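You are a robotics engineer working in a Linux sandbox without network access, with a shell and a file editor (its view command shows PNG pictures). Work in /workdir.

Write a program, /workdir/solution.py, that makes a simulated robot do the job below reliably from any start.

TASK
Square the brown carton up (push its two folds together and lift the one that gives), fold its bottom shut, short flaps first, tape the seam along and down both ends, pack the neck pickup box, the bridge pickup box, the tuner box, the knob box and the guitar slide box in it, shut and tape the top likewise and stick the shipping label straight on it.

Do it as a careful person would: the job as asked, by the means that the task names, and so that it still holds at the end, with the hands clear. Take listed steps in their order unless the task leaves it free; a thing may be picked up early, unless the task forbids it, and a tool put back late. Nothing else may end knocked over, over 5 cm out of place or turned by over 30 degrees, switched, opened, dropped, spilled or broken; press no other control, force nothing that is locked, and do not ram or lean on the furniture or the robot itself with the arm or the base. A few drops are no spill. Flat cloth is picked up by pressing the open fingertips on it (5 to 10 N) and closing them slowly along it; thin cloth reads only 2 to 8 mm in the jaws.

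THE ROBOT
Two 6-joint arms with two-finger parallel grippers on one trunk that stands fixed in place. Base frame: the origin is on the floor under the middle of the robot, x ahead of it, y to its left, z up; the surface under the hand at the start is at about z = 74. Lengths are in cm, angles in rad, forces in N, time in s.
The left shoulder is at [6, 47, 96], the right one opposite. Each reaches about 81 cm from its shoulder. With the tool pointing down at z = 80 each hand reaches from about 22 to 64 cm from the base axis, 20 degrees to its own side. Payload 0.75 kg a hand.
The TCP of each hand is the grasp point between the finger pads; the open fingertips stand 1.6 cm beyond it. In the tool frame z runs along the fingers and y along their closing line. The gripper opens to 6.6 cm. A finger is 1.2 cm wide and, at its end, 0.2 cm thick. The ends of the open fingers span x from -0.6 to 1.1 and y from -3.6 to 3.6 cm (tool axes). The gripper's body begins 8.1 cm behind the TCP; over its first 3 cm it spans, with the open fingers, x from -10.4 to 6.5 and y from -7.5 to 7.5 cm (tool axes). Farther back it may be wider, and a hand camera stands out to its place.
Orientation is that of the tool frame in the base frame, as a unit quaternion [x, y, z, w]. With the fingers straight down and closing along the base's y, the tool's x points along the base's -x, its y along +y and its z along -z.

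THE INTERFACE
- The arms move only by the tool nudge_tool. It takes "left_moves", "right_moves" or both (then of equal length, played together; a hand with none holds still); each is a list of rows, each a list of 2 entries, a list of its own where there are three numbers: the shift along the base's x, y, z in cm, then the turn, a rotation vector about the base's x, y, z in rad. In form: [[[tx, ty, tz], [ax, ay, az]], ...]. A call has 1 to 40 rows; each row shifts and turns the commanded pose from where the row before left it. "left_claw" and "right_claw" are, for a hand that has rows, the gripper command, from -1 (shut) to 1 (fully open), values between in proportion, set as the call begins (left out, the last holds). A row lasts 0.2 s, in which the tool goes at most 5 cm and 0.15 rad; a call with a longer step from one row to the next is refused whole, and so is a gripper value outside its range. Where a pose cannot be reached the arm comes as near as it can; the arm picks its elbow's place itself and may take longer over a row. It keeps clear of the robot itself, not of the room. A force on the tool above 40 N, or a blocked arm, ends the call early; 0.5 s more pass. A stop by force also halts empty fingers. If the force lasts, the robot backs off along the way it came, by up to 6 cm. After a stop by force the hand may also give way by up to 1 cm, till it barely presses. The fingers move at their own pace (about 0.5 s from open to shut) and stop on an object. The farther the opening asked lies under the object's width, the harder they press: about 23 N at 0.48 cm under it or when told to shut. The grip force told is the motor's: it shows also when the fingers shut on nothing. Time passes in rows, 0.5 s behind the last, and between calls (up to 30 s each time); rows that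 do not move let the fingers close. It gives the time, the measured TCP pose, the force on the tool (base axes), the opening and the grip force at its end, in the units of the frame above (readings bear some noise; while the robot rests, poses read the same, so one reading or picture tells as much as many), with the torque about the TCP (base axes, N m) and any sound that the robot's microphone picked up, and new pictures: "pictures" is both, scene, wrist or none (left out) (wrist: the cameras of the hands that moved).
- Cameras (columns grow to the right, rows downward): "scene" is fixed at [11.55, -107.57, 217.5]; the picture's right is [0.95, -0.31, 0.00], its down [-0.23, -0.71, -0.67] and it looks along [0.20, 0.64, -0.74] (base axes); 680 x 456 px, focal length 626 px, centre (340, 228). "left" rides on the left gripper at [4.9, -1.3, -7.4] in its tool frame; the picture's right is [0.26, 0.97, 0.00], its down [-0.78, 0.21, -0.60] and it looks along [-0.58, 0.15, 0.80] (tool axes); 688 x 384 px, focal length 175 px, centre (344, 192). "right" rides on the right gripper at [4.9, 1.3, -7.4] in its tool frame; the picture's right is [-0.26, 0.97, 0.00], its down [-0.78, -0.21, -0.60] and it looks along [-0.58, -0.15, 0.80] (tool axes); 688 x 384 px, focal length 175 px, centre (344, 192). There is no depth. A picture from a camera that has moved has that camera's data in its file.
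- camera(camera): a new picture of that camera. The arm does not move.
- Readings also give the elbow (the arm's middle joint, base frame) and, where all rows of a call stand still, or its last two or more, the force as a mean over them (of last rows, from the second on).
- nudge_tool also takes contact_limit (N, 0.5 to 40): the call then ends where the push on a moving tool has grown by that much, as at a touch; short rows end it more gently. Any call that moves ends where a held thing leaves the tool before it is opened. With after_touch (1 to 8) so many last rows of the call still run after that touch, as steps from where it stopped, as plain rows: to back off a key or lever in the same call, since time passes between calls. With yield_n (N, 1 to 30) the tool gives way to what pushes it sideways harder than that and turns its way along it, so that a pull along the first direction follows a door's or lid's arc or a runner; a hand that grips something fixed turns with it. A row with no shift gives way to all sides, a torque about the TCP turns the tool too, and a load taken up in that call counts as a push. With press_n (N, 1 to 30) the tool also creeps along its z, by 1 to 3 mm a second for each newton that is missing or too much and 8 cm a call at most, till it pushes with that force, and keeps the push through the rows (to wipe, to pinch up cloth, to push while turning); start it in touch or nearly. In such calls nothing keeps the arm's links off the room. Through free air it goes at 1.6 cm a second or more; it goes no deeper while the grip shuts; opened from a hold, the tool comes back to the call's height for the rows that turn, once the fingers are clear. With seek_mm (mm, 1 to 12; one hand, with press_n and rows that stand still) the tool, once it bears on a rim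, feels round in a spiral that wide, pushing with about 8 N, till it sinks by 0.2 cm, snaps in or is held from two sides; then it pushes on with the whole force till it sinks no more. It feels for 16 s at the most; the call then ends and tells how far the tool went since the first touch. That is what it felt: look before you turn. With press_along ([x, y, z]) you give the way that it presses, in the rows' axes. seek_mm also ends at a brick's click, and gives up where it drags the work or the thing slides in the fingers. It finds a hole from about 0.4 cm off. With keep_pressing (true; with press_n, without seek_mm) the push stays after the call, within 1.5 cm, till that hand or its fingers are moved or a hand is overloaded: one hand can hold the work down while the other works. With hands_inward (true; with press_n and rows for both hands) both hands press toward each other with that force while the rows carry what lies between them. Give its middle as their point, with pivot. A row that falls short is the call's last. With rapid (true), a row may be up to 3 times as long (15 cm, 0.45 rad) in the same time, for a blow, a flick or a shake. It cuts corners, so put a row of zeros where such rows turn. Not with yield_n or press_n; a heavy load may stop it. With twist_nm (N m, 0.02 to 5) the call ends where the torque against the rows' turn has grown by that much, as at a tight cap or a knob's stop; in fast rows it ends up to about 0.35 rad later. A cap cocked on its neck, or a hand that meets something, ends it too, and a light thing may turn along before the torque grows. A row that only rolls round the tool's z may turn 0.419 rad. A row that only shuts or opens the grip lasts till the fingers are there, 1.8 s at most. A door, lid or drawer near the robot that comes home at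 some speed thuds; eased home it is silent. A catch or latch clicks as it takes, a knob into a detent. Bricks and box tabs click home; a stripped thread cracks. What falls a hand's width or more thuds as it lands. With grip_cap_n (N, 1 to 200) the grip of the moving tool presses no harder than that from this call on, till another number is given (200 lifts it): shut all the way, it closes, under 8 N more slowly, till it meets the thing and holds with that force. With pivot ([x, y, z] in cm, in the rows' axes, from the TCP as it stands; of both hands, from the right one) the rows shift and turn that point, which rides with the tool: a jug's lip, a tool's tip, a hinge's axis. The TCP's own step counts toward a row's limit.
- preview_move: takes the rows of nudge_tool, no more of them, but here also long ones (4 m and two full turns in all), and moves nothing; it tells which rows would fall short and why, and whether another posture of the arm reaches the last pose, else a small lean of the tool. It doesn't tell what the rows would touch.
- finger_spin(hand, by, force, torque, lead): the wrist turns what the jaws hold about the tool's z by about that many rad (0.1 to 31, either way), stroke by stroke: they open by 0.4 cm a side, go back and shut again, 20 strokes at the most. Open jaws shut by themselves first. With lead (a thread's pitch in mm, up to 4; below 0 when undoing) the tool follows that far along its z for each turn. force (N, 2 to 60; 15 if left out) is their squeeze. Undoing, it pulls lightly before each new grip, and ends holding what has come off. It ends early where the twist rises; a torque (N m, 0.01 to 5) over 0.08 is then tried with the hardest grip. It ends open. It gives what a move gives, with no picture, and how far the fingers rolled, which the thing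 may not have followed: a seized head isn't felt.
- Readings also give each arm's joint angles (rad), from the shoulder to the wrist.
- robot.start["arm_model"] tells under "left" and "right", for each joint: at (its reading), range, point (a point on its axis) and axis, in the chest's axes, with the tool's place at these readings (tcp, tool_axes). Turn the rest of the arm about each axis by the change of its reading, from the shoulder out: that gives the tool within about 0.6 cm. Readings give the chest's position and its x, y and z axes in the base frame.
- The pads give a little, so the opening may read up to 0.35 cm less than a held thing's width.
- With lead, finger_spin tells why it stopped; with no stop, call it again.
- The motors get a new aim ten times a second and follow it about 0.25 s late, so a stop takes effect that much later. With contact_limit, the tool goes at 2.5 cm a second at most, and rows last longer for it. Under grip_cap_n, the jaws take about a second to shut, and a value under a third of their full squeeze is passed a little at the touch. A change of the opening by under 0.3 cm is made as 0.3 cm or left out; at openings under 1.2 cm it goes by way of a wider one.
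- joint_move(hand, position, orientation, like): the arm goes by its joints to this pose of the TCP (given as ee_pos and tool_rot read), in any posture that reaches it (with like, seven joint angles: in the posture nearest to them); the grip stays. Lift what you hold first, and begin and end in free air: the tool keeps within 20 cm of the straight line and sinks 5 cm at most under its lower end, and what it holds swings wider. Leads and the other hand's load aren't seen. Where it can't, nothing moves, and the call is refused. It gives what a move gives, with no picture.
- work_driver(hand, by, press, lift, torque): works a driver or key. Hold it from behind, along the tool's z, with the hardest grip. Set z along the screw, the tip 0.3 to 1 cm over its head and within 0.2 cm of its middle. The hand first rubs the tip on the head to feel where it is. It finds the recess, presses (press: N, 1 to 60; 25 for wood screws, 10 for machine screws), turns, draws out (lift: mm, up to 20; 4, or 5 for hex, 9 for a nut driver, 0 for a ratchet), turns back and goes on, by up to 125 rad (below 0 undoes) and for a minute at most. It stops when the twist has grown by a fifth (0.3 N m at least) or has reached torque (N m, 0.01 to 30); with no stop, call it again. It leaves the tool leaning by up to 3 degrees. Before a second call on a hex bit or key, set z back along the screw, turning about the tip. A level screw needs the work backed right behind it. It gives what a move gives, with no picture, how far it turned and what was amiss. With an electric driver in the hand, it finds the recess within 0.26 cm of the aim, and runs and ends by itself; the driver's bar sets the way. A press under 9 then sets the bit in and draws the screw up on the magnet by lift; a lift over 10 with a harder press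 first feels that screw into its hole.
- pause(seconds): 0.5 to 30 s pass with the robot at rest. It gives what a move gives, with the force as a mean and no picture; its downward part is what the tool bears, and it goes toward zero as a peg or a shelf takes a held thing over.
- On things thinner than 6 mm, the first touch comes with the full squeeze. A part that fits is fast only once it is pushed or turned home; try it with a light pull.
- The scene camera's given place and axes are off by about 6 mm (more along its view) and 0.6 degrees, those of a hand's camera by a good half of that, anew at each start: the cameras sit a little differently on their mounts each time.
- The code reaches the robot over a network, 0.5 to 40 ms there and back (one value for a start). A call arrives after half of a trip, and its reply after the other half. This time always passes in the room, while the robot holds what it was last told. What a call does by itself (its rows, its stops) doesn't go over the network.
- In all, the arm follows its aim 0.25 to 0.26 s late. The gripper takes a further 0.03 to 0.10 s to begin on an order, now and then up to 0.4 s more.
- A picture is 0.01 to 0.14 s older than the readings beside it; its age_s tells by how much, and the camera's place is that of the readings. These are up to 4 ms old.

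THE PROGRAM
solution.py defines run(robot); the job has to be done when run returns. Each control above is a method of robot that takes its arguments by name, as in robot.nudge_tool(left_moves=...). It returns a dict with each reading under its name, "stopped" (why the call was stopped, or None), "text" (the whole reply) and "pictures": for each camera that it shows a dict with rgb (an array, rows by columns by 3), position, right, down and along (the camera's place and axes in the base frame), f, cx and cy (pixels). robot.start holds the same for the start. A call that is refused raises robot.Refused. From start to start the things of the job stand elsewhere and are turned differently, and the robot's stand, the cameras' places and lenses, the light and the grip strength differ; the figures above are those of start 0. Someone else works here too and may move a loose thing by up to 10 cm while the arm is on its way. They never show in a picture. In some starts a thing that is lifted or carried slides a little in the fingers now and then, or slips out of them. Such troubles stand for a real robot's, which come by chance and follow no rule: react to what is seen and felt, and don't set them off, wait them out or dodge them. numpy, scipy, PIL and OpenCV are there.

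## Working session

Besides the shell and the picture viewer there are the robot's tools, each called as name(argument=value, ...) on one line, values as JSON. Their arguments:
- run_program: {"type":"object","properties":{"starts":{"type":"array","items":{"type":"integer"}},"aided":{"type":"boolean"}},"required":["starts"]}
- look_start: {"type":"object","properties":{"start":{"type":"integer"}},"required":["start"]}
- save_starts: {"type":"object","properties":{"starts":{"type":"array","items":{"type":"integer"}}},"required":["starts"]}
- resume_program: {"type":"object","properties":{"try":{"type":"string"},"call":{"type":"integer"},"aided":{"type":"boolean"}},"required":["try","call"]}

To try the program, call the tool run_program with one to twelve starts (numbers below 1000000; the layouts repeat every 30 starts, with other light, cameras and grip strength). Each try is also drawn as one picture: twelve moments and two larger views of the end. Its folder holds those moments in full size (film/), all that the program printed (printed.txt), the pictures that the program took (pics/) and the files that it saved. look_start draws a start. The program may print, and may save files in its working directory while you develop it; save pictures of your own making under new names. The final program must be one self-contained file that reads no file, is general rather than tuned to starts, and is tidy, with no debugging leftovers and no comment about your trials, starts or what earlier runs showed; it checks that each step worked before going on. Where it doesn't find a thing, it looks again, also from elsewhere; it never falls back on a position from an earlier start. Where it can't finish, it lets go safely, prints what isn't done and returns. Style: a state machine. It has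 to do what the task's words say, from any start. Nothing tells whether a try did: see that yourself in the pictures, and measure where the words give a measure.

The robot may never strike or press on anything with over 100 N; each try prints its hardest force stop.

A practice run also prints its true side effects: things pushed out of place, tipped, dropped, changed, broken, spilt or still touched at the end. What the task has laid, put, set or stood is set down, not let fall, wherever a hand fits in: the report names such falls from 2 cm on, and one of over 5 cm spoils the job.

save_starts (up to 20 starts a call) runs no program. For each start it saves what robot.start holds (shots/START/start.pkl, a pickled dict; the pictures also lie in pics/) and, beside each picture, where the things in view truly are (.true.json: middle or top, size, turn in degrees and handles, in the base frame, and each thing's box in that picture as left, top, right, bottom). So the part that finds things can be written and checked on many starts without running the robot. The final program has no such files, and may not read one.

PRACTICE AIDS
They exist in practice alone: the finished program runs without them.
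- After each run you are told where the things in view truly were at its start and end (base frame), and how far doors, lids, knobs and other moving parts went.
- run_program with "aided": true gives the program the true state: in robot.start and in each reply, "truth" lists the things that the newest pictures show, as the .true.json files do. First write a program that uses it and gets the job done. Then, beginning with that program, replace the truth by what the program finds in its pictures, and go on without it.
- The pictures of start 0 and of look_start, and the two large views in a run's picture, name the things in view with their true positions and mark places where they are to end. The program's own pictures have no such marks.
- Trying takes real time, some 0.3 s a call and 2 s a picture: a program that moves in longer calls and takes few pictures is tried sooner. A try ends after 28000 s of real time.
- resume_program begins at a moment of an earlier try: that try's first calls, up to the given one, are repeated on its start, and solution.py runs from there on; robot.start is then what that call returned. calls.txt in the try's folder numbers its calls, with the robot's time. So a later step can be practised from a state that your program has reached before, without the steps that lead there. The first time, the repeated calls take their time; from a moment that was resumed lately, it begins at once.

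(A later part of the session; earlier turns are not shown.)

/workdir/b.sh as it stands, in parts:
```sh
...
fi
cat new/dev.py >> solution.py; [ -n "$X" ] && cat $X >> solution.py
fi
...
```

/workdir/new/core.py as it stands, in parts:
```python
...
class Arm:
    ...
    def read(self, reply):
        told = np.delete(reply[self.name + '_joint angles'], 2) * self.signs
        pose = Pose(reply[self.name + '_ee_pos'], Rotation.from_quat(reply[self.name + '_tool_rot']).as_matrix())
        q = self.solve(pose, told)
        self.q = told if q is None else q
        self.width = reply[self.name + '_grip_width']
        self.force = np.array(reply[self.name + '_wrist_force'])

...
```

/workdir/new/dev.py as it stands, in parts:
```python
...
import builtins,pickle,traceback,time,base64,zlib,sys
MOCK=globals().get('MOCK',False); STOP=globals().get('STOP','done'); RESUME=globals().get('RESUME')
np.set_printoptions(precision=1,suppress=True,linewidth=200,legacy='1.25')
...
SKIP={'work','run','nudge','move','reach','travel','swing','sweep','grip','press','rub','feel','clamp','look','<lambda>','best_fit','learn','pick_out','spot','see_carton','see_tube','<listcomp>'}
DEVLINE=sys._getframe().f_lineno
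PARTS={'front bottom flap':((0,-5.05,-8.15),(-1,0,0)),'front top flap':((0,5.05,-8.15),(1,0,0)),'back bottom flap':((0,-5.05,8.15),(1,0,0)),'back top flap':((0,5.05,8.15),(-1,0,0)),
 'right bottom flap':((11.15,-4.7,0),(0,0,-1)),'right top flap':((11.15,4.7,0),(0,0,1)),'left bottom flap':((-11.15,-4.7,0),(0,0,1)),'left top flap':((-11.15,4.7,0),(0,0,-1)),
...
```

```bash
cd /workdir; cat > v.sh <<'E'
#!/bin/bash
# v.sh RUN START [from-regex] [n] [file]
cat /workdir/runs/$1_start$2/${5:-log}.txt | grep -v 'stops so' | sed -n "/${3:-=====}/,\$p" | head -${4:-60} | sed 's/  */ /g; s/\[ /[/g; s/ \]/]/g; s/\.\([] ]\)/\1/g; s/^see //' | cut -c1-200
E
./v.sh 109 0 ===== 200
```

```text
===== survey call 0 t 0.0 cpu 0
caller:1759 #5 p5 rsl q0.88/287 m65 z8 tube [48.2 16.7 -85.7] d[-0.4 0.3] -0.3 true w2 z0.4
caller:1759 #5 p5 rsl q0.75/317 m57 z6 tape g [50.5 -21.3 6.3] 
caller:1759 #5 p5 rsl q0.75/153 m29 z2 shippi [61.8 35.3 -98] d[-0.3 0.3] -1 t0 z0.0
caller:1759 #5 p5 rsl q0.64/116 m17 z3 neck p [36.9 31.1 85.5] d[-0.1 0.3] -0 t0 z-0.0
caller:1759 #5 p5 rsl q0.62/117 m17 z1 bridge [45.1 36.5 107.3] d[-0.1 0.6] -1 t0 z-0.0
caller:1759 #5 p5 rsl q0.65/114 m17 z3 tuner [42 48.4 68.1] d[-0.2 0.6] 0 t0 z0.0
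caller:1759 #5 p5 rsl q0.76/61 m13 z1 knob b [52.5 53.7 30.1] d[-0.2 0.8] -1 t0 z-0.0
caller:1759 #5 p5 rsl q0.66/61 m11 z0 guitar [55.6 -40.5 44.9] d[-0.5 -0.2] 1 t0 z0.0
===== park_gun call 5 t 5.9 cpu 2
caller:1759 #7 p7 sr q0.65/168 m25 z2 tape g [50.5 -21.2 6.7] 
caller:1759 #10 p9 sr q0.62/314 m41 z3 tape g [50.6 -21.1 6.2] d[-0.1 0.3] 0 t0 z0.0
caller:1759 #20 p11 sr q0.75/248 m46 z2 tape g [51.7 -63.8 -50.7] d[0.4 0.1] -1 t0 z0.0
===== clear_bench call 21 t 32.1 cpu 3
caller:1759 #23 p13 sl q0.60/90 m13 z0 bridge [45.2 36.5 107.4] d[0 0.6] -1 t0 z-0.0
caller:1759 #28 p15 sl q0.74/141 m26 z3 bridge [45.3 36.4 107.5] d[0.1 0.5] -1 t0 z-0.0
caller:1759 #41 p18 sl q0.81/112 m25 z1 bridge [52 43.6 166.5] d[0.1 0.5] 0 t0 z-0.0
===== bring_to_bench call 42 t 56.7 cpu 4
caller:1759 #45 p21 slr q0.86/199 m46 z2 tube [48.5 16.7 -85.7] d[-0 0.3] -0.3 true w2 z0.4
caller:1759 #49 p24 slr q0.77/293 m55 z3 tube [48.8 16.8 -85.3] d[0.2 0.3] -0.0 true w2 z0.4
caller:1759 #62 p27 lrs q0.80/283 m58 z3 tube [50.5 2 -90.3] d[0.3 0.2] 0.2 true w2 z0.4
===== square_up call 62 t 82.2 cpu 6
caller:1759 #66 p30 slr q0.90/240 m59 z3 tube [50.4 1.9 -90.7] d[0.2 0] -0.3 true w2 z0.4
caller:1759 #84 p33 lrs q0.71/471 m79 z3 tube [51.1 2.1 -89.4 28.2] d[0.2 0.1] -0.1 true w29 z0.3
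caller:1759 #89 p36 lrs q0.79/445 m86 z7 tube [51.2 2.1 -88.7 85.8] d[0.1 -0] -0.4 true w86 z0.2
caller:1759 #94 p39 lrs q0.79/454 m90 z3 tube [51.3 2.2 -88.2 90.8] d[0.1 0] -0.3 true w91 z0.2
===== stand_carton call 96 t 148.2 cpu 8
caller:1759 #99 p42 lrs q0.76/499 m93 z3 tube [51.3 2.3 -88.2 90.4] d[0.1 0.1] -0.4 true w91 z0.2
caller:1759 #103 p45 lrs q0.67/732 m110 z3 tube [51.3 2.3 -88.2 90.6] d[0.1 0.1] -0.4 true w91 z0.2
caller:1759 #118 p48 lrs q0.68/729 m106 z15 box [42 0 1.2] w87 [-9 -10 2 0] d[0.1 0.1] -0.2 | true t0 w87 [-7 -8 0 0] z-0.0
===== fold_bottom call 118 t 174.6 cpu 9
caller:1759 #121 p51 lrs q0.68/732 m111 z4 box [42 -0 1.2] w87 [-9 -10 2 0] d[0.1 0] -0.2 | true t0 w87 [-7 -8 0 0] z-0.0
caller:1759 #126 p54 lrs q0.69/364 m59 z1 box [42 0.1 1.3] w87 [-8 -9 2 0] d[0.2 0.2] -0.1 | true t0 w87 [-7 -8 0 0] z0.0
caller:1759 #132 p57 lrs q0.62/686 m88 z2 box [41.9 0.2 2.8] w87 [54 100 0 2] d[0.4 0.2] -0.1 | true t0 w88 [51 100 0 0] z0.0
STOP 138 fold_longs:1343>caller:1759 stopped in row 4 (left hand): the held thing left the tool; the commanded pose is now the measured one
caller:1759 #144 p59 sr q0.66/331 m47 z6 box [42.7 0.7 -3.6] w90 [89 83 44 0] d[0.2 -0] -0.3 | true t0 w89 [88 86 44 0] z0.0
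caller:1759 #150 p62 lrs q0.63/607 m80 z4 box [42.2 0.5 -5.7] w89 [88 84 19 49] d[0.2 0.3] -0.0 | true t0 w89 [86 87 20 46] z0.1
caller:1759 #156 p65 lrs q0.65/531 m74 z5 box [42.3 0.1 -6.6] w89 [90 90 21 91] d[0.3 0.1] 0.2 | true t0 w89 [90 90 20 90] z0.0
caller:1759 #163 p68 lrs q0.62/602 m76 z4 box [42.6 0.1 -7.2] w89 [92 86 46 51] d[0.1 0.1] -0.3 | true t0 w89 [88 88 47 52] z0.1
caller:1759 #163 p68 lrs q0.62/597 m76 z2 box [42.6 0.1 -7.2] w89 [92 85 46 52] d[0.2 0.1] -0.3 | true t0 w89 [88 88 47 52] z0.1
===== tape_bottom call 163 t 242.8 cpu 12
caller:1759 #166 p71 lrs q0.62/591 m75 z3 box [42.6 0.1 -7.2] w89 [92 86 46 51] d[0.2 0.1] -0.3 | true t0 w89 [88 88 47 52] z0.0
caller:1759 #174 p74 lrs q0.70/413 m66 z4 box [42.7 0.2 -6.9] w89 [92 88 48 54] d[0.2 0.3] 0.0 | true t0 w89 [88 88 47 52] z0.0
caller:1759 #185 p77 lrs q0.76/456 m85 z4 box [42.1 -15.9 36.2] w90 [95 83 47 51] d[0.2 0] -0.1 | true t0 w90 [87 87 46 50] z0.0
caller:1759 #192 p79 sl q0.72/443 m75 z3 box [42.1 -15.9 35.8] w90 [88 81 46 50] d[0.2 -0] -0.5 | true t0 w90 [87 87 46 50] z0.0
caller:1759 #200 p81 sl q0.59/303 m37 z2 box [42 -15.8 35.6] w91 [87 95 86 87] d[0.1 0.1] -0.5 | true t0 w90 [90 90 86 86] z0.0
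caller:1759 #203 p83 sr q0.71/180 m31 z1 tape g [51.6 -64.1 -50.2] 
caller:1759 #206 p85 sr q0.81/354 m74 z1 tape g [51.7 -64.1 -49.8] d[0.4 -0.2] 0 t0 z0.0
caller:1759 #215 p88 lrs q0.61/754 m86 z19 gun [0 -0.2 0.2 -0.4 13.1 0.9] box [42.1 -16 35.5] w92 [87 95 89 90] d[0.2 -0.1] -0.6 | true t0 w90 [90 90 90 90] z0.0
caller:1759 #220 p91 lrs q0.60/711 m86 z2 gun [0.1 0.1 0.1 0.2 0.5 0.3] box [42.1 -16.1 35.8] w92 [87 95 89 90] d[0.3 -0.1] -0.3 | true t0 w90 [90 90 90 90] z-0.0
 TXT 226 caller:1759 ['heard: rip, rip']
 TXT 227 caller:1759 ['heard: rip']
caller:1759 #230 p94 lrs q0.65/730 m101 z4 gun [0.1 0 -0 0.1 -0.7 1.2] box [42.1 -16.1 35.1] w91 [87 95 90 91] d[0.3 -0] -1.1 | true t0 w90 [90 90 90 90] z0.0
 TXT 232 caller:1759 ['heard: rip']
 TXT 233 caller:1759 ['heard: rip, rip, rip, rip']
caller:1759 #237 p97 lrs q0.67/600 m89 z4 gun [0.2 0 -0.1 -0.1 -2 -2.4] box [41.9 -16.1 35.3] w91 [87 95 90 91] d[0.2 0] -0.9 | true t0 w90 [90 90 90 90] z0.0
 TXT 243 caller:1759 ['heard: rip, rip, rip']
 TXT 244 caller:1759 ['heard: rip, rip']
 TXT 245 caller:1759 ['heard: rip']
 TXT 250 caller:1759 ['heard: rip']
 TXT 251 caller:1759 ['heard: snap']
caller:1759 #260 p99 sl q0.68/322 m50 z2 box [42 -16 35.8] w90 [89 90 87 87] d[0.3 0] -0.3 | true t0 w90 [90 ? 90 90] z0.0
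caller:1759 #260 p99 sl q0.68/324 m50 z2 box [42 -16.1 35.8] w90 [89 90 86 86] d[0.3 -0] -0.2 | true t0 w90 [90 ? 90 90] z0.0
===== turn_over call 260 t 413.6 cpu 17
caller:1759 #268 p102 lrs q0.66/447 m65 z4 box [42 -16.2 36.1] w91 [96 97 85 88] d[0.2 -0.1] 0.1 | true t0 w90 [90 90 90 90] z0.0
caller:1759 #281 p105 lrs q0.57/504 m56 z1 box [40.7 0.2 -1] w90 [0 -1 1 1] d[0.3 0.2] 0.2 | true t0 w90 [-0 -0 0 1] z-0.0
===== open_top call 282 t 458.4 cpu 18
caller:1759 #289 p108 lrs q0.60/659 m78 z4 box [40.6 0 -1.3] w90 [-1 -1 3 0] d[0.2 -0] -0.2 | true t0 w90 [-0 -0 0 1] z-0.0
caller:1759 #298 p111 lrs q0.63/746 m98 z3 box [40.4 -0 -0.9] w90 [-40 -42 4 0] d[0.2 -0] -0.3 | true t0 w90 [-36 -38 0 1] z0.0
caller:1759 #307 p114 lrs q0.68/677 m103 z5 box [40.2 0.6 3.6] w90 [-34 -38 -48 -52] d[0.3 0.1] 0.2 | true t0 w90 [-36 -38 -47 -52] z-0.0
caller:1759 #307 p114 lrs q0.68/673 m104 z3 box [40.2 0.6 3.6] w90 [-34 -39 -48 -52] d[0.3 0.1] 0.3 | true t0 w90 [-36 -38 -47 -52] z-0.0
===== pack_boxes call 308 t 501.0 cpu 21
caller:1759 #310 p116 sl q0.43/81 m5 z0 neck p [37.3 31 85.7] d[0.3 0.2] -0 t0 z-0.0
caller:1759 #314 p118 sl q0.63/136 m20 z0 neck p [37.3 31.1 86.1] d[0.3 0.3] 0 t0 z-0.0
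caller:1759 #321 p120 sl q0.50/636 m51 z2 box [40.2 0.6 3.4] w90 [-35 -34 -46 -53] d[0.3 0.1] -0.1 | true t0 w90 [-36 -38 -47 -52] z0.0
caller:1759 #321 p120 sl q0.49/632 m50 z1 box [40.2 0.6 3] w90 [-34 -38 -47 -52] d[0.3 0] -0.4 | true t0 w90 [-36 -38 -47 -52] z0.0
caller:1759 #321 p120 sl q0.49/631 m48 z1 box [40.2 0.6 3] w90 [-33 -37 -47 -52] d[0.3 0.1] -0.4 | true t0 w90 [-36 -38 -47 -52] z0.0
caller:1759 #331 p122 sl q0.73/34 m7 z2 bridge [52.2 43.2 165] d[0.3 0.1] -1 t0 z-0.0
caller:1759 #338 p124 sl q0.80/137 m30 z0 bridge [52.3 43.6 166.1] d[0.4 0.5] 0 t0 z-0.0
caller:1759 #345 p126 sl q0.45/596 m37 z2 box [40.2 0.6 3.1] w90 [-33 -29 -47 -52] d[0.3 0.1] -0.3 | true t0 w90 [-36 -38 -47 -52] z-0.0
caller:1759 #345 p126 sl q0.47/622 m42 z3 box [40.2 0.6 3] w90 [-34 -34 -47 -52] d[0.3 0.1] -0.4 | true t0 w90 [-36 -38 -47 -52] z-0.0
caller:1759 #345 p126 sl q0.46/640 m41 z2 box [40.2 0.6 3.1] w90 [-33 -30 -47 -52] d[0.3 0.1] -0.3 | true t0 w90 [-36 -38 -47 -52] z-0.0
caller:1759 #354 p128 sl q0.55/52 m5 z3 tuner [42.2 48.3 74.2] d[-0 0.5] 6 t0 z0.0
caller:1759 #358 p130 sl q0.89/82 m22 z1 tuner [42.5 42.3 69.2] d[0.2 0.3] 0 t0 z0.0
caller:1759 #363 p132 sl q0.88/131 m33 z0 tuner [42.5 42.4 68.7] d[0.2 0.4] -0 t0 z0.0
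caller:1759 #370 p134 sl q0.42/591 m30 z1 box [40.2 0.6 3] w90 [-32 -28 -47 -52] d[0.3 0.1] -0.4 | true t0 w90 [-36 -38 -47 -52] z-0.0
caller:1759 #370 p134 sl q0.44/629 m37 z1 box [40.2 0.6 3] w90 [-34 -32 -47 -51] d[0.3 0.1] -0.4 | true t0 w90 [-36 -38 -47 -52] z-0.0
caller:1759 #370 p134 sl q0.45/612 m37 z1 box [40.2 0.6 3] w90 [-33 -34 -47 -52] d[0.3 0.1] -0.4 | true t0 w90 [-36 -38 -47 -52] z-0.0
caller:1759 #378 p136 sl q0.66/37 m7 z2 knob b [53 53.1 29] d[0.3 0.2] -2 t0 z-0.0
caller:1759 #385 p138 sl q0.82/111 m26 z1 knob b [53.1 53.5 30.4] d[0.4 0.6] -1 t0 z-0.0
caller:1759 #392 p140 sl q0.42/587 m28 z2 box [40.2 0.6 3.1] w90 [-31 -28 -47 -51] d[0.3 0] -0.4 | true t0 w90 [-36 -38 -47 -52] z-0.0
caller:1759 #392 p140 sl q0.42/581 m28 z3 box [40.2 0.6 3.1] w90 [-31 -29 -47 -51] d[0.3 0] -0.3 | true t0 w90 [-36 -38 -47 -52] z-0.0
caller:1759 #392 p140 sl q0.42/580 m29 z2 box [40.2 0.6 3] w90 [-31 -29 -47 -51] d[0.3 0] -0.4 | true t0 w90 [-36 -38 -47 -52] z-0.1
caller:1759 #402 p142 sr q0.58/56 m8 z1 guitar [56.3 -40.4 42.1] d[0.2 -0.1] -2 t0 z0.0
caller:1759 #408 p144 sr q0.48/94 m8 z0 guitar [56.4 -40.5 44.9] d[0.3 -0.2] 1 t0 z0.0
caller:1759 #418 p146 sr q0.47/543 m38 z2 box [40.2 0.6 3.5] w90 [-32 -35 -42 -51] d[0.3 0.1] 0.2 | true t0 w90 [-36 -38 -47 -52] z0.0
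caller:1759 #418 p146 sr q0.48/541 m38 z2 box [40.2 0.6 3.5] w90 [-32 -35 -41 -51] d[0.3 0.1] 0.2 | true t0 w90 [-36 -38 -47 -52] z0.0
caller:1759 #418 p146 sr q0.48/543 m40 z1 box [40.1 0.6 3.5] w90 [-32 -35 -7 -51] d[0.2 0.1] 0.1 | true t0 w90 [-36 -38 -47 -52] z0.0
===== fold_top call 425 t 665.9 cpu 33
caller:1759 #428 p149 lrs q0.51/401 m35 z2 box [40.2 0.6 3.8] w90 [-35 -30 -11 -54] d[0.3 0] 0.4 | true t0 w90 [-36 ? -47 -52] z-0.0
caller:1759 #436 p152 lrs q0.57/641 m70 z4 box [40.4 1.6 6.4] w90 [-35 -38 -13 -17] d[0.3 0.2] 0.1 | true t0 w90 [-36 -38 -16 -18] z0.0
caller:1759 #441 p155 lrs q0.55/558 m56 z1 box [40.4 1.6 6.2] w90 [-37 -37 -13 -18] d[0.3 0.1] -0.2 | true t0 w90 [-36 -38 -16 -18] z0.0
caller:1759 #447 p158 lrs q0.61/652 m82 z3 box [40.6 1.6 6.6] w90 [53 98 -14 -15] d[0.5 0.1] 0.2 | true t0 w90 [51 98 -16 -18] z0.0
caller:1759 #459 p160 sr q0.55/301 m32 z1 box [40.4 1.4 5.7] w90 [88 86 51 -16] d[0.3 0] -0.4 | true t0 w90 [87 87 50 -18] z-0.0
caller:1759 #465 p163 lrs q0.49/694 m53 z3 box [40.5 1.5 5.7] w90 [89 91 23 57] d[0.2 0.2] -0.1 | true t0 w90 [88 88 24 57] z0.0
caller:1759 #465 p163 lrs q0.49/691 m53 z3 box [40.5 1.5 5.7] w90 [89 97 23 57] d[0.3 0.2] -0.1 | true t0 w90 [88 88 24 57] z0.0
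caller:1759 #465 p163 lrs q0.51/590 m51 z2 box [40.5 1.5 5.6] w90 [89 97 24 96] d[0.2 0.1] -0.3 | true t0 w90 [88 88 24 57] z0.0
caller:1759 #471 p166 lrs q0.52/454 m40 z1 box [40.6 1.4 6.1] w90 [89 90 12 91] d[0.4 0.1] 0.4 | true t0 w90 [90 90 10 90] z-0.0
caller:1759 #478 p169 lrs q0.58/592 m67 z3 box [40.5 1.4 5.7] w90 [86 85 42 46] d[0.3 0.1] 0.1 | true t0 w90 [87 87 43 47] z0.0
caller:1759 #478 p169 lrs q0.59/565 m66 z2 box [40.5 1.5 5.5] w90 [76 84 42 45] d[0.3 0.1] -0.1 | true t0 w90 [87 87 43 47] z0.1
===== tape_top call 478 t 744.9 cpu 39
caller:1759 #481 p172 lrs q0.59/570 m67 z2 box [40.6 1.4 5.4] w90 [78 85 42 46] d[0.3 0.1] -0.2 | true t0 w90 [87 87 43 47] z0.0
caller:1759 #489 p175 lrs q0.60/475 m58 z2 box [40.6 1.5 5.6] w90 [85 80 45 48] d[0.3 0.1] -0.0 | true t0 w90 [87 87 43 47] z0.0
caller:1759 #500 p178 lrs q0.72/469 m81 z2 box [42.7 -15.9 33.8] w90 [86 81 44 47] d[0.2 -0] 0.1 | true t0 w90 [87 87 43 46] z-0.0
caller:1759 #507 p180 sl q0.62/477 m64 z1 box [42.7 -16 33.2] w90 [87 81 43 46] d[0.2 -0.1] -0.4 | true t0 w90 [87 87 43 46] z0.0
caller:1759 #512 p182 sl q0.65/290 m42 z2 box [42.7 -16 33.8] w90 [89 91 87 87] d[0.2 -0.1] 0.2 | true t0 w90 [90 90 87 86] z-0.0
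caller:1759 #515 p184 sr q0.70/189 m32 z1 tape g [49.9 -64.3 -71.6] d[0.3 -0.2] 0 t0 z0.0
caller:1759 #518 p186 sr q0.84/353 m79 z0 tape g [50.1 -64.4 -71.2] d[0.5 -0.3] 1 t0 z0.0
caller:1759 #526 p189 lrs q0.63/676 m84 z16 gun [-0.1 -0.2 0.2 -0.1 12.9 0.9] box [42.7 -16 33.9] w90 [89 91 89 90] d[0.2 -0.1] 0.3 | true t0 w90 [90 90 90 90] z0.0
caller:1759 #531 p192 lrs q0.64/657 m89 z3 gun [0.2 0.1 -0 0.1 0.2 0.1] box [42.7 -16 33.8] w90 [89 91 89 91] d[0.2 -0.1] 0.1 | true t0 w90 [90 90 90 90] z-0.0
 TXT 535 caller:1759 ['heard: rip']
 TXT 536 caller:1759 ['heard: snap, rip, rip']
 TXT 537 caller:1759 ['heard: rip']
caller:1759 #540 p195 lrs q0.64/681 m92 z3 gun [-0.1 0.1 0.1 0.2 -0.1 1.1] box [42.8 -16.1 33.3] w90 [89 91 90 91] d[0.3 -0.1] -0.2 | true t0 w90 [90 90 90 90] z0.0
 TXT 542 caller:1759 ['heard: rip']
 TXT 543 caller:1759 ['heard: rip, rip, rip, rip']
caller:1759 #547 p198 lrs q0.63/541 m71 z6 gun [0.2 -0.1 -0.1 -0.1 -2.3 -3.9] box [42.7 -16 33.6] w90 [89 91 90 91] d[0.2 -0.1] 0.0 | true t0 w90 [90 90 90 90] z-0.0
 TXT 553 caller:1759 ['heard: rip, rip, rip']
 TXT 554 caller:1759 ['heard: rip, rip']
 TXT 556 caller:1759 ['heard: rip']
 TXT 560 caller:1759 ['heard: rip']
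 TXT 561 caller:1759 ['heard: rip, snap, rip']
 TXT 562 caller:1759 ['heard: rip, snap']
caller:1759 #571 p200 sl q0.66/284 m43 z1 box [42.7 -16 33.5] w90 [89 90 87 87] d[0.2 -0.1] -0.1 | true t0 w90 [90 90 90 90] z-0.0
caller:1759 #571 p200 sl q0.66/283 m42 z1 box [42.8 -16 33.6] w90 [89 89 86 86] d[0.3 -0] 0.0 | true t0 w90 [90 90 90 90] z0.0
===== put_label call 571 t 905.8 cpu 44
caller:1759 #574 p203 lrs q0.67/285 m44 z0 box [42.8 -16 33.5] w90 [90 90 86 87] d[0.3 -0.1] -0.0 | true t0 w90 [90 90 90 90] z-0.0
caller:1759 #582 p206 lrs q0.58/428 m49 z2 box [42.7 -16 33.4] w90 [94 94 91 91] d[0.2 -0] -0.1 | true t0 w90 [90 90 90 90] z-0.0
caller:1759 #591 p209 lrs q0.66/368 m54 z2 box [42.9 9.6 18.3] w90 [100 97 93 90] d[0.3 0.1] -0.6 | true t0 w90 [90 90 90 90] z-0.0
caller:1759 #595 p211 sr q0.62/75 m12 z0 shippi [62.3 35.3 -97.3] d[0.2 0.3] -0 t0 z0.0
caller:1759 #602 p213 sl q0.54/212 m22 z1 shippi [62.4 35.2 -97.3] d[0.3 0.2] -0 t0 z0.0
caller:1759 #609 p215 sr q0.72/134 m25 z0 box [42.9 9.6 18.4] w90 [100 99 94 88] d[0.3 0.1] -0.5 | true t0 w90 [? 90 90 90] z-0.0
caller:1759 #617 p217 sl q0.58/237 m28 z1 box [42.9 9.6 18.4] w90 [102 99 94 88] d[0.3 0.1] -0.6 | true t0 w90 [90 90 90 90] z0.0
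===== return_gun call 636 t 1012.9 cpu 46
caller:1759 #638 p219 sr q0.80/112 m23 z3 tape g [51.1 -64.2 -58.1] d[0.3 -0.2] -0 t0 z0.0
caller:1759 #641 p221 sr q0.74/197 m37 z0 tape g [51.3 -64.2 -58.2] d[0.5 -0.2] -0 t0 z0.0
caller:1759 #651 p223 sr q0.62/322 m43 z0 tape g [50.3 -21.8 6.2] d[0.3 0.1] 0 t0 z0.0
END done 1038.8 cpu 48 {}
```

View /workdir/runs/109_start0/film.png

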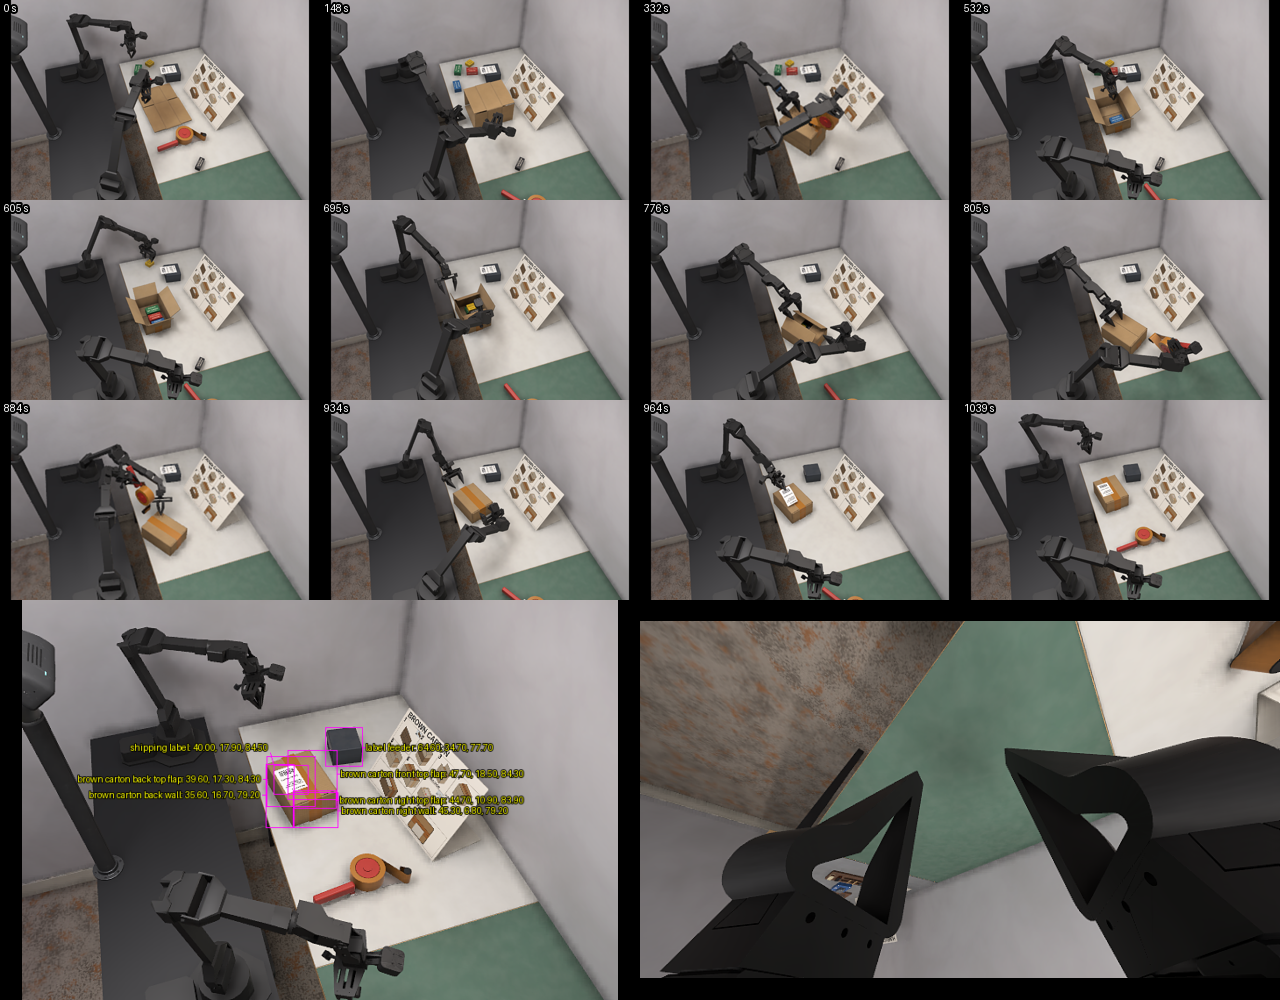

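```bash
cd /workdir; python3 - <<'E'
p='new/dev.py'; s=open(p).read()
s=s.replace("DEVLINE=sys._getframe().f_lineno\n","")
s=s.replace("MOCK=globals().get('MOCK',False)","DEVLINE=sys._getframe().f_lineno\nMOCK=globals().get('MOCK',False)")
open(p,'w').write(s)
E
sed -i 's/s\/^see \/\//s\/^see \/\/; s\/caller:1759 \/\/; s\/>caller:1759\/\//' v.sh
./v.sh 109 7 '= fold_bottom' 30; ./v.sh 109 7 '^15[0-9] ' 22 trace | grep -v '^#'; for s in 3 12; do ./v.sh 109 $s '= tape_bottom' 50 | grep -v '^#.*| true.*z-*0.[01]$' ; ./v.sh 109 $s '= tape_bottom' 50 | grep '^#' | tail -2; done
```

```text
===== fold_bottom call 95 t 148.6 cpu 8
#98 p44 lrs q0.70/731 m117 z3 box [41.9 0.2 -1.3] w87 [-11 -10 3 0] d[-0.5 -0.2] -0.8 | true t0 w87 [-8 -8 0 0] z-0.0
#103 p47 lrs q0.74/313 m56 z3 box [41.9 0.3 -0.9] w87 [-11 -11 13 -1] d[-0.5 -0] -0.4 | true t0 w87 [-8 -8 0 0] z0.0
#109 p50 lrs q0.56/615 m65 z2 box [41.7 0.3 0.8] w87 [51 98 7 -2] d[-0.4 -0] -0.6 | true t0 w88 [53 98 -1 -1] z0.0
#119 p52 sr q0.67/356 m54 z2 box [42.6 0.7 -2.5] w88 [95 83 47 -2] d[-0.5 -0.2] -0.5 | true t0 w88 [95 85 46 -1] z0.0
#125 p55 lrs q0.55/626 m64 z2 box [42.4 0.8 -2.8] w89 [89 87 22 53] d[-0.4 -0] -0.0 | true t0 w89 [89 88 23 47] z0.0
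#131 p58 lrs REJECT q0.25/414 m-16 z15 box [42 5.1 -7.9] w88 [90 93 23 89] d[-1.2 -0.6] 4.4 | true t0 w89 [86 88 20 46] z-0.0
#131 p58 lrs q0.69/435 m66 z9 box [42.9 5.8 -12.7] w89 [89 84 24 90] d[-0.3 0] -0.4 | true t0 w89 [86 88 20 46] z0.0
STOP 135 fold_longs:1365>stopped in row 5 (left hand): the arm was blocked; the commanded pose is now the measured one
 at failure p61 [52.5 4.2 89.3] y-7.1 t10 w92 [88 84 7 43] ['fold_bottom:1696', 'fold_longs:1365', 'move:338', 'nudge:316']
!!! fold_bottom: stopped in row 5 (left hand): the arm was blocked; the commanded pose is now the measured one
===== fold_bottom call 143 t 222.8 cpu 12
#146 p64 lrs REJECT q0.11/299 m-24 z3 box [43.9 6.2 -6.4] w90 [91 84 21 90] d[-8.7 -0.1] -11.6 | true t0 w91 [88 85 14 42] z0.0
#146 p64 lrs q0.66/261 m37 z5 box [52.3 6.5 4.7] w90 [90 83 15 94] d[-0.3 0.1] -0.5 | true t0 w91 [88 85 14 42] z0.1
#151 p67 lrs q0.44/685 m37 z4 box [54.4 6.2 5.1] w92 [89 85 14 97] d[-0.5 -0.1] -0.7 | true t0 w91 [88 86 12 50] z0.0
#151 p67 lrs q0.43/679 m37 z2 box [54.4 6.2 5.1] w92 [88 85 13 98] d[-0.4 -0.1] -0.7 | true t0 w91 [88 86 12 50] z0.0
#151 p67 lrs q0.56/760 m79 z2 box [54.5 6.2 5.1] w92 [88 85 14 50] d[-0.4 -0] -0.7 | true t0 w91 [88 86 12 50] z0.1
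#157 p70 lrs q0.61/631 m78 z6 box [56.8 6.3 3.4] w90 [54 94 8 50] d[-0.4 0] -0.1 | true t0 w90 [87 91 6 48] z-0.0
 at failure p73 [57.6 6.9 87.1] y-2.4 t0 w91 [88 90 41 47] ['fold_bottom:1696', 'fold_longs:1346', 'move:333', 'follow:249']
!!! giving up: the right hand cannot reach [57 -2 95]
END fold_bottom 258.5 cpu 17 {'fold_bottom': 1}
152 236 fold_shorts:1330>l[0.6 6.2 5]>[-0.6 0.3 -1.5] F[10 -2 18] w4.0 r[-0.9 -6.2 4.7]>[0.3 -0.7 -1.3] F[-10 -5 9] w3.9 [58.1 6.3 87.1] y1.8 t0 w92 [90 97 -3 77]
153 238 fold_shorts:1331>l[-0.1 13.8 8.9]>[0 0.2 0.6] F[13 -5 -2] w4.0 [58.1 6.4 87.1] y2.5 t0 w92 [89 99 -4 77]
154 240 fold_shorts:1332>l[-9.5 14.1 9.2]>[0.1 -0.1 -0.2] F[10 -3 -1] w6.6 r[0.2 -7.2 5.2]>[-0.1 -0.2 -1.1] F[2 2 1] w0.0 [57.2 6.3 87.1] y3.5 t0 w90 [87 91 6 48]
158 241 fold_longs:1339>l[-9.5 14 9.3]>[0.1 -0 -0.3] F[-9 2 0] w6.6 [57.2 6.3 87.1] y3.5 t0 w90 [87 90 6 48]
159 242 fold_longs:1339>l[-9.4 13.9 9]>[-0.1 0.1 -0] F[-9 3 0] w6.6 [57.2 6.3 87.1] y3.5 t0 w90 [87 90 6 48]
160 245 fold_longs:1340>l[-9.6 7 4.3]>[0.2 0.3 -0.7] F[1 -1 7] w6.6 [57.3 6.3 87.1] y3.5 t0 w90 [101 90 6 48]
161 246 fold_longs:1341>l[-8.2 7 4.1]>[0.1 0.3 -0.5] F[-8 2 3] w4.0 [57.3 6.3 87.1] y3.5 t0 w90 [103 90 6 48]
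162 249 fold_longs:1342>l[-7.6 6.9 4.9]>[0.1 0.4 -0.6] F[-11 4 2] w3.0 [57.3 6.3 87.1] y3.5 t0 w90 [103 90 15 48]
163 251 fold_longs:1343>l[-7 7.8 5.6]>[0.3 0.4 -0.2] F[-19 4 1] w1.4 [57.8 6.9 87.1] y-1.3 t0 w90 [88 90 34 48]
164 257 fold_longs:1344>l[-6.8 8 5.6]>[0.1 0.2 -0.1] F[-10 2 1] w0.5 [57.5 7 87.3] y-2.2 t1 w90 [87 92 40 48]
165 258 fold_longs:1345>P12 l[-6.7 7.9 5.3]>[-0 0.3 0.2] F[2 0 13] w0.5 [57.6 6.9 87.1] y-2.4 t0 w91 [88 90 41 47]
 at failure p73 [57.6 6.9 87.1] y-2.4 t0 w91 [88 90 41 47] ['fold_bottom:1696', 'fold_longs:1346', 'move:333', 'follow:249']
!!! giving up: the right hand cannot reach [57 -2 95]
END fold_bottom 258.5 cpu 17 {'fold_bottom': 1}
===== tape_bottom call 144 t 218.6 cpu 11
#185 p76 sr q0.72/258 m45 z2 tape g [52 -64.3 -49.5] 
#188 p78 sr q0.85/451 m100 z2 tape g [52.1 -64.3 -49.2] d[-0.3 -0.4] 1 t0 z0.0
 TXT 206 ['heard: rip']
 TXT 207 ['heard: rip']
 TXT 208 ['heard: rip']
 TXT 213 ['heard: rip']
 TXT 214 ['heard: rip, rip, rip, rip']
 TXT 224 ['heard: rip, rip, rip']
 TXT 225 ['heard: rip, rip']
 TXT 226 ['heard: rip']
 TXT 230 ['heard: rip']
 TXT 231 ['heard: rip']
 TXT 232 ['heard: snap']
 at failure p95 [42.2 -16 87.1] y36.5 t0 w90 [90 ? 90 90] ['tape_bottom:1708']
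!!! tape_bottom: the tape does not hold the flaps
===== tape_bottom call 249 t 401.6 cpu 17
#267 p104 sr q0.72/257 m45 z0 tape g [51.9 -64 -48.9] 
#270 p106 sr q0.81/419 m88 z0 tape g [51.9 -64 -48.9] d[-0.4 -0.3] 0 t0 z0.0
 TXT 290 ['heard: rip, rip']
 TXT 291 ['heard: rip']
 TXT 296 ['heard: rip']
 TXT 297 ['heard: rip, rip, rip, rip']
 TXT 307 ['heard: rip, rip, rip']
 TXT 308 ['heard: rip, rip']
 TXT 309 ['heard: rip']
 TXT 314 ['heard: rip']
 TXT 315 ['heard: rip']
 TXT 316 ['heard: snap']
 at failure p123 [42.2 -16.1 87.1] y36.5 t0 w90 [90 ? 90 90] ['tape_bottom:1708']
#325 p120 sl q0.69/317 m51 z1 box [42.1 -16.3 35.7] w90 [90 90 98 89] d[-0.1 -0.2] -0.8 | true t0 w90 [90 ? 90 90] z0.0
#325 p120 sl q0.70/318 m52 z1 box [42.1 -16.3 35.6] w90 [89 90 72 90] d[-0.1 -0.1] -0.9 | true t0 w90 [90 ? 90 90] z0.0
===== tape_bottom call 165 t 245.6 cpu 12
#202 p85 sr q0.68/143 m23 z1 tape g [52.3 -64.1 -50.6] 
#205 p87 sr q0.86/346 m80 z1 tape g [52.3 -64.1 -49.9] d[0.9 0.4] 1 t0 z0.0
 TXT 227 ['heard: rip']
 TXT 228 ['heard: rip']
 TXT 233 ['heard: rip']
 TXT 234 ['heard: rip, rip, rip, rip']
 TXT 243 ['heard: rip, rip, rip']
 TXT 244 ['heard: rip, rip']
 TXT 245 ['heard: rip']
 TXT 249 ['heard: rip']
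 TXT 250 ['heard: rip']
 TXT 251 ['heard: snap']
 at failure p104 [41.3 -16.5 87.1] y36.0 t0 w90 [90 90 90 90] ['tape_bottom:1708']
!!! tape_bottom: the tape does not hold the flaps
===== tape_bottom call 268 t 429.1 cpu 18
#283 p113 sr q0.68/149 m25 z0 tape g [51.9 -64.1 -50.4] 
#286 p115 sr q0.86/357 m82 z0 tape g [51.9 -64.1 -49.6] d[1 0.4] 1 t0 z0.0
 TXT 306 ['heard: rip']
 TXT 307 ['heard: rip']
 TXT 312 ['heard: rip']
 TXT 313 ['heard: rip, rip, rip, rip']
 TXT 322 ['heard: rip, rip, rip']
 TXT 323 ['heard: rip, rip']
 TXT 324 ['heard: rip']
 TXT 328 ['heard: rip']
 TXT 329 ['heard: rip']
 TXT 330 ['heard: snap']
 at failure p132 [41.1 -16.7 87.1] y36.6 t0 w90 [90 90 90 90] ['tape_bottom:1708']
!!! giving up: the tape does not hold the flaps
#339 p129 sl q0.70/329 m55 z1 box [41.6 -16.3 36] w90 [89 90 90 87] d[0.5 0.3] -0.6 | true t0 w90 [90 90 90 90] z0.0
#339 p129 sl q0.70/351 m58 z3 box [41.7 -16.3 36.1] w91 [89 91 67 87] d[0.5 0.3] -0.5 | true t0 w90 [90 90 90 90] z0.0
```

```bash
cd /workdir; ./v.sh 109 7 '^110 ' 24 trace | grep -v '^#'; echo; ./v.sh 109 0 '^141 ' 22 trace | grep -v '^#'
```

```text
110 164 fold_longs:1339>l[-9.5 14 9.1]>[0.1 0 -0.2] F[8 -5 0] w6.6 [42.1 0.3 87.1] y1.4 t0 w88 [53 98 -1 -1]
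111 168 fold_longs:1340>l[-9.6 7 4.2]>[0.2 0.3 -0.6] F[1 -2 7] w6.6 [42.2 0.4 87.1] y1.4 t0 w88 [101 98 -1 -1]
112 169 fold_longs:1341>l[-8.1 7.1 4.1]>[-0 0.2 -0.5] F[-7 3 3] w4.0 [42.2 0.4 87.1] y1.4 t0 w88 [104 98 -1 -1]
113 171 fold_longs:1342>l[-7.8 7 4.8]>[0.4 0.3 -0.5] F[-10 5 3] w3.0 [42.8 0.4 87.1] y-0.2 t0 w89 [104 97 7 -1]
114 173 fold_longs:1343>l[-6.8 8.1 5.5]>[0 0.1 -0.1] F[-8 4 0] w1.3 [42.8 1 87.4] y-2.6 t2 w88 [98 101 35 -1]
115 175 fold_longs:1344>l[-6.7 8 5.7]>[-0 0.2 -0.3] F[-4 1 1] w0.6 [42.7 1 87.6] y-2.5 t3 w88 [95 102 42 -1]
116 176 fold_longs:1345>P12 l[-6.6 8 4.8]>[-0.1 0.2 0.6] F[-1 2 13] w0.6 [43 0.9 87.1] y-2.4 t0 w88 [95 96 44 -1]
117 179 fold_longs:1346>r[0.5 -12 15.7]>[-0.5 -0 0.3] F[1 2 -5] w0.0 [43.1 0.9 87.1] y-2.1 t0 w88 [95 85 46 -1]
120 181 fold_longs:1351>r[12.3 -1.8 11.2]>[0.5 -0.2 -0.2] F[-12 -8 -2] w0.0 [43.1 0.9 87.1] y-2.1 t0 w88 [95 85 47 -1]
121 186 fold_longs:1352>r[3.4 -1.8 10.3]>[-0.8 0.4 -1.1] F[12 8 3] w0.0 [42.9 0.8 87.1] y-2.8 t0 w89 [95 88 48 47]
122 189 fold_longs:1354>l[-8.2 6.9 5.1]>[0.1 0 0.3] F[6 -1 5] w0.3 [42.8 0.8 87.1] y-2.8 t0 w89 [89 88 23 47]
126 193 fold_longs:1356>r[3.4 -7.6 6.5]>[-0.7 0.4 -1.1] F[3 0 9] w0.0 [42.7 0.7 87.1] y-3.5 t0 w89 [89 89 22 79]
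127 194 fold_longs:1357>P11 r[3 -7.2 5.6]>[-0.3 -0.1 -0.2] F[2 0 10] w0.0 [42.7 0.7 87.1] y-3.5 t0 w89 [90 90 22 90]
128 198 fold_longs:1359>l[-7 14.2 6.2]>[-0.2 -0.3 1.2] F[9 -6 -3] w3.0 [43.2 5.8 87.1] y-12.3 t0 w89 [86 88 20 46]
132 202 fold_longs:1362>l[-9.8 4.1 11.5]>[-1 -0.9 0.4] F[-7 10 -2] w0.3 [43.2 4.1 93.6] y-4.0 t15 w91 [88 85 14 44]
133 207 fold_longs:1363>l[1.1 6 8.8]>[-3.3 -2.3 -4] F[-1 20 30] w0.3 [53.3 3.5 89.6] y-8.8 t11 w92 [88 85 4 43]
134 209 fold_longs:1364>P6 l[0.2 5.9 8.8]>[-2.5 -2.4 -3.9] F[-4 17 13] w0.2 [52.7 3.6 89.9] y-8.2 t13 w92 [88 85 8 43]
STOP 135 fold_longs:1365>stopped in row 5 (left hand): the arm was blocked; the commanded pose is now the measured one
135 210 fold_longs:1365>l[0.1 6.3 8.4]>[-4.9 9.7 5.1] F[-6 4 -1] w0.2 r[7.5 -12.1 3.7]>[-2.3 -1.6 10.1] F[2 1 2] w0.0 [52.5 4.2 89.3] y-7.0 t10 w92 [88 84 7 43]
 at failure p61 [52.5 4.2 89.3] y-7.1 t10 w92 [88 84 7 43] ['fold_bottom:1696', 'fold_longs:1365', 'move:338', 'nudge:316']

141 210 fold_longs:1345>P12 l[-6.1 8 5.4]>[-0.6 0.2 0.1] F[-1 4 13] w0.3 [42.5 0.7 87.1] y-3.4 t0 w89 [88 95 44 0]
142 212 fold_longs:1346>r[0.4 -11.7 15.7]>[-0.3 -0.3 0.3] F[1 2 -5] w0.0 [42.5 0.7 87.1] y-3.3 t0 w89 [88 86 44 0]
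145 215 fold_longs:1351>r[12.3 -1.9 11.2]>[0.4 -0.1 -0.2] F[-13 -9 -2] w0.0 [42.5 0.7 87.1] y-3.3 t0 w89 [88 86 45 0]
146 220 fold_longs:1352>r[3.4 -1.6 10.2]>[-0.8 0.1 -0.9] F[12 11 3] w0.0 [41.9 0.3 87.1] y-5.5 t0 w89 [88 87 46 46]
147 222 fold_longs:1354>l[-8.1 6.4 5.5]>[0.1 -0 0.3] F[5 0 6] w0.3 [42 0.2 87.1] y-5.7 t0 w89 [86 87 20 46]
151 226 fold_longs:1356>r[3.3 -7.3 6.3]>[-0.6 0 -1] F[2 0 9] w0.0 [41.8 -0 87.1] y-6.8 t0 w89 [89 89 20 83]
152 228 fold_longs:1357>P11 r[3 -7 5.7]>[-0.4 -0.3 -0.4] F[3 1 12] w0.0 [41.8 -0 87.1] y-6.7 t0 w89 [90 90 20 90]
153 231 fold_longs:1359>l[-7.4 13.7 6.5]>[0 -0.1 1.3] F[9 -5 -3] w3.0 [42 -0 87.1] y-6.8 t0 w89 [90 90 20 90]
157 233 fold_longs:1362>l[-10.9 2.8 11.6]>[0.3 0.1 0.2] F[-5 6 -2] w0.0 [42 -0 87.1] y-6.8 t0 w89 [90 90 20 90]
158 239 fold_longs:1363>l[-1.8 2.5 5.6]>[0.2 0.5 -0.7] F[1 -2 8] w0.0 [43.2 -0.2 87.1] y-6.8 t0 w89 [90 90 90 90]
159 240 fold_longs:1364>P6 l[-1.8 2.5 5.5]>[0.2 0.5 -0.6] F[0 1 9] w0.0 [43.2 -0.2 87.1] y-6.8 t0 w89 [90 90 90 90]
160 243 fold_longs:1365>l[-4.9 15.5 12.7]>[-0.7 -0.5 0.9] F[10 -4 -1] w0.0 r[4.6 -14.5 12.1]>[0.3 0.2 1.7] F[9 5 -2] w0.0 [42.5 -0 87.1] y-6.9 t0 w89 [88 88 47 52]
===== tape_bottom call 163 t 242.8 cpu 12
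167 247 close_in:1416>l[10.3 29 5.9]>[0.4 -0 -0.2] F[-7 4 1] w6.5 [42.5 -0.1 87.1] y-6.9 t0 w89 [? 88 47 52]
168 248 close_in:1416>l[18.8 26.9 21.6]>[-8.2 3.1 -15.7] F[0 1 3] w6.5 [42.4 -0 87.1] y-6.9 t0 w89 [88 88 47 52]
169 252 close_in:1416>l[0 14 10.5]>[-0 -0.2 -0.2] F[-8 3 1] w6.5 [42.5 -0 87.1] y-6.9 t0 w89 [88 88 47 52]
```

```bash
cd /workdir; cat mont.py; ls runs/109_start7/pics | sed -n '100,116p'
```

```text
import sys
from PIL import Image, ImageDraw
def mont(files,out,cols=2,scale=1.0,crop=None):
    ims=[Image.open(f).convert('RGB') for f in files]
    if crop: ims=[i.crop(crop) for i in ims]
    ims=[i.resize((int(i.width*scale),int(i.height*scale)),Image.LANCZOS) for i in ims]
    w=max(i.width for i in ims);h=max(i.height for i in ims)
    W=Image.new('RGB',(w*cols,h*((len(ims)+cols-1)//cols)))
    for k,i in enumerate(ims):
        ImageDraw.Draw(i).text((3,3),files[k].split('/')[-1][:-4],fill=(255,255,0))
        W.paste(i,(w*(k%cols),h*(k//cols)))
    W.save(out)
if __name__=='__main__':
    import argparse
    a=argparse.ArgumentParser(); a.add_argument('files',nargs='+'); a.add_argument('-c',type=int,default=2); a.add_argument('-s',type=float,default=1); a.add_argument('-k'); a.add_argument('-o',default='/workdir/pics/v.png')
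    a=a.parse_args(); mont(a.files,a.o,a.c,a.s,tuple(map(int,a.k.split(','))) if a.k else None)
125_right.png
126_scene.json
126_scene.png
136_scene.json
136_scene.png
137_right.json
137_right.png
142_left.json
142_left.png
143_right.json
143_right.png
144_scene.json
144_scene.png
148_left.json
148_left.png
149_right.json
149_right.png
```

```bash
cd /workdir; ls runs/109_start7/pics/*.png | xargs -n1 basename | sed -n '48,60p' | tr '\n' ' '; grep -n '^12[6-9]' runs/109_start7/calls.txt | cut -c1-200; cd runs/109_start7/pics; python3 /workdir/mont.py $(ls *.png | sed -n '53,58p') -c 3 -s .62
```

```text
119_scene.png 124_left.png 125_right.png 126_scene.png 136_scene.png 137_right.png 142_left.png 143_right.png 144_scene.png 148_left.png 149_right.png 150_scene.png 156_left.png 126:126 192.7 s nudge_tool
127:127 194.4 s nudge_tool
128:128 197.6 s nudge_tool
129:129 197.6 s camera
```

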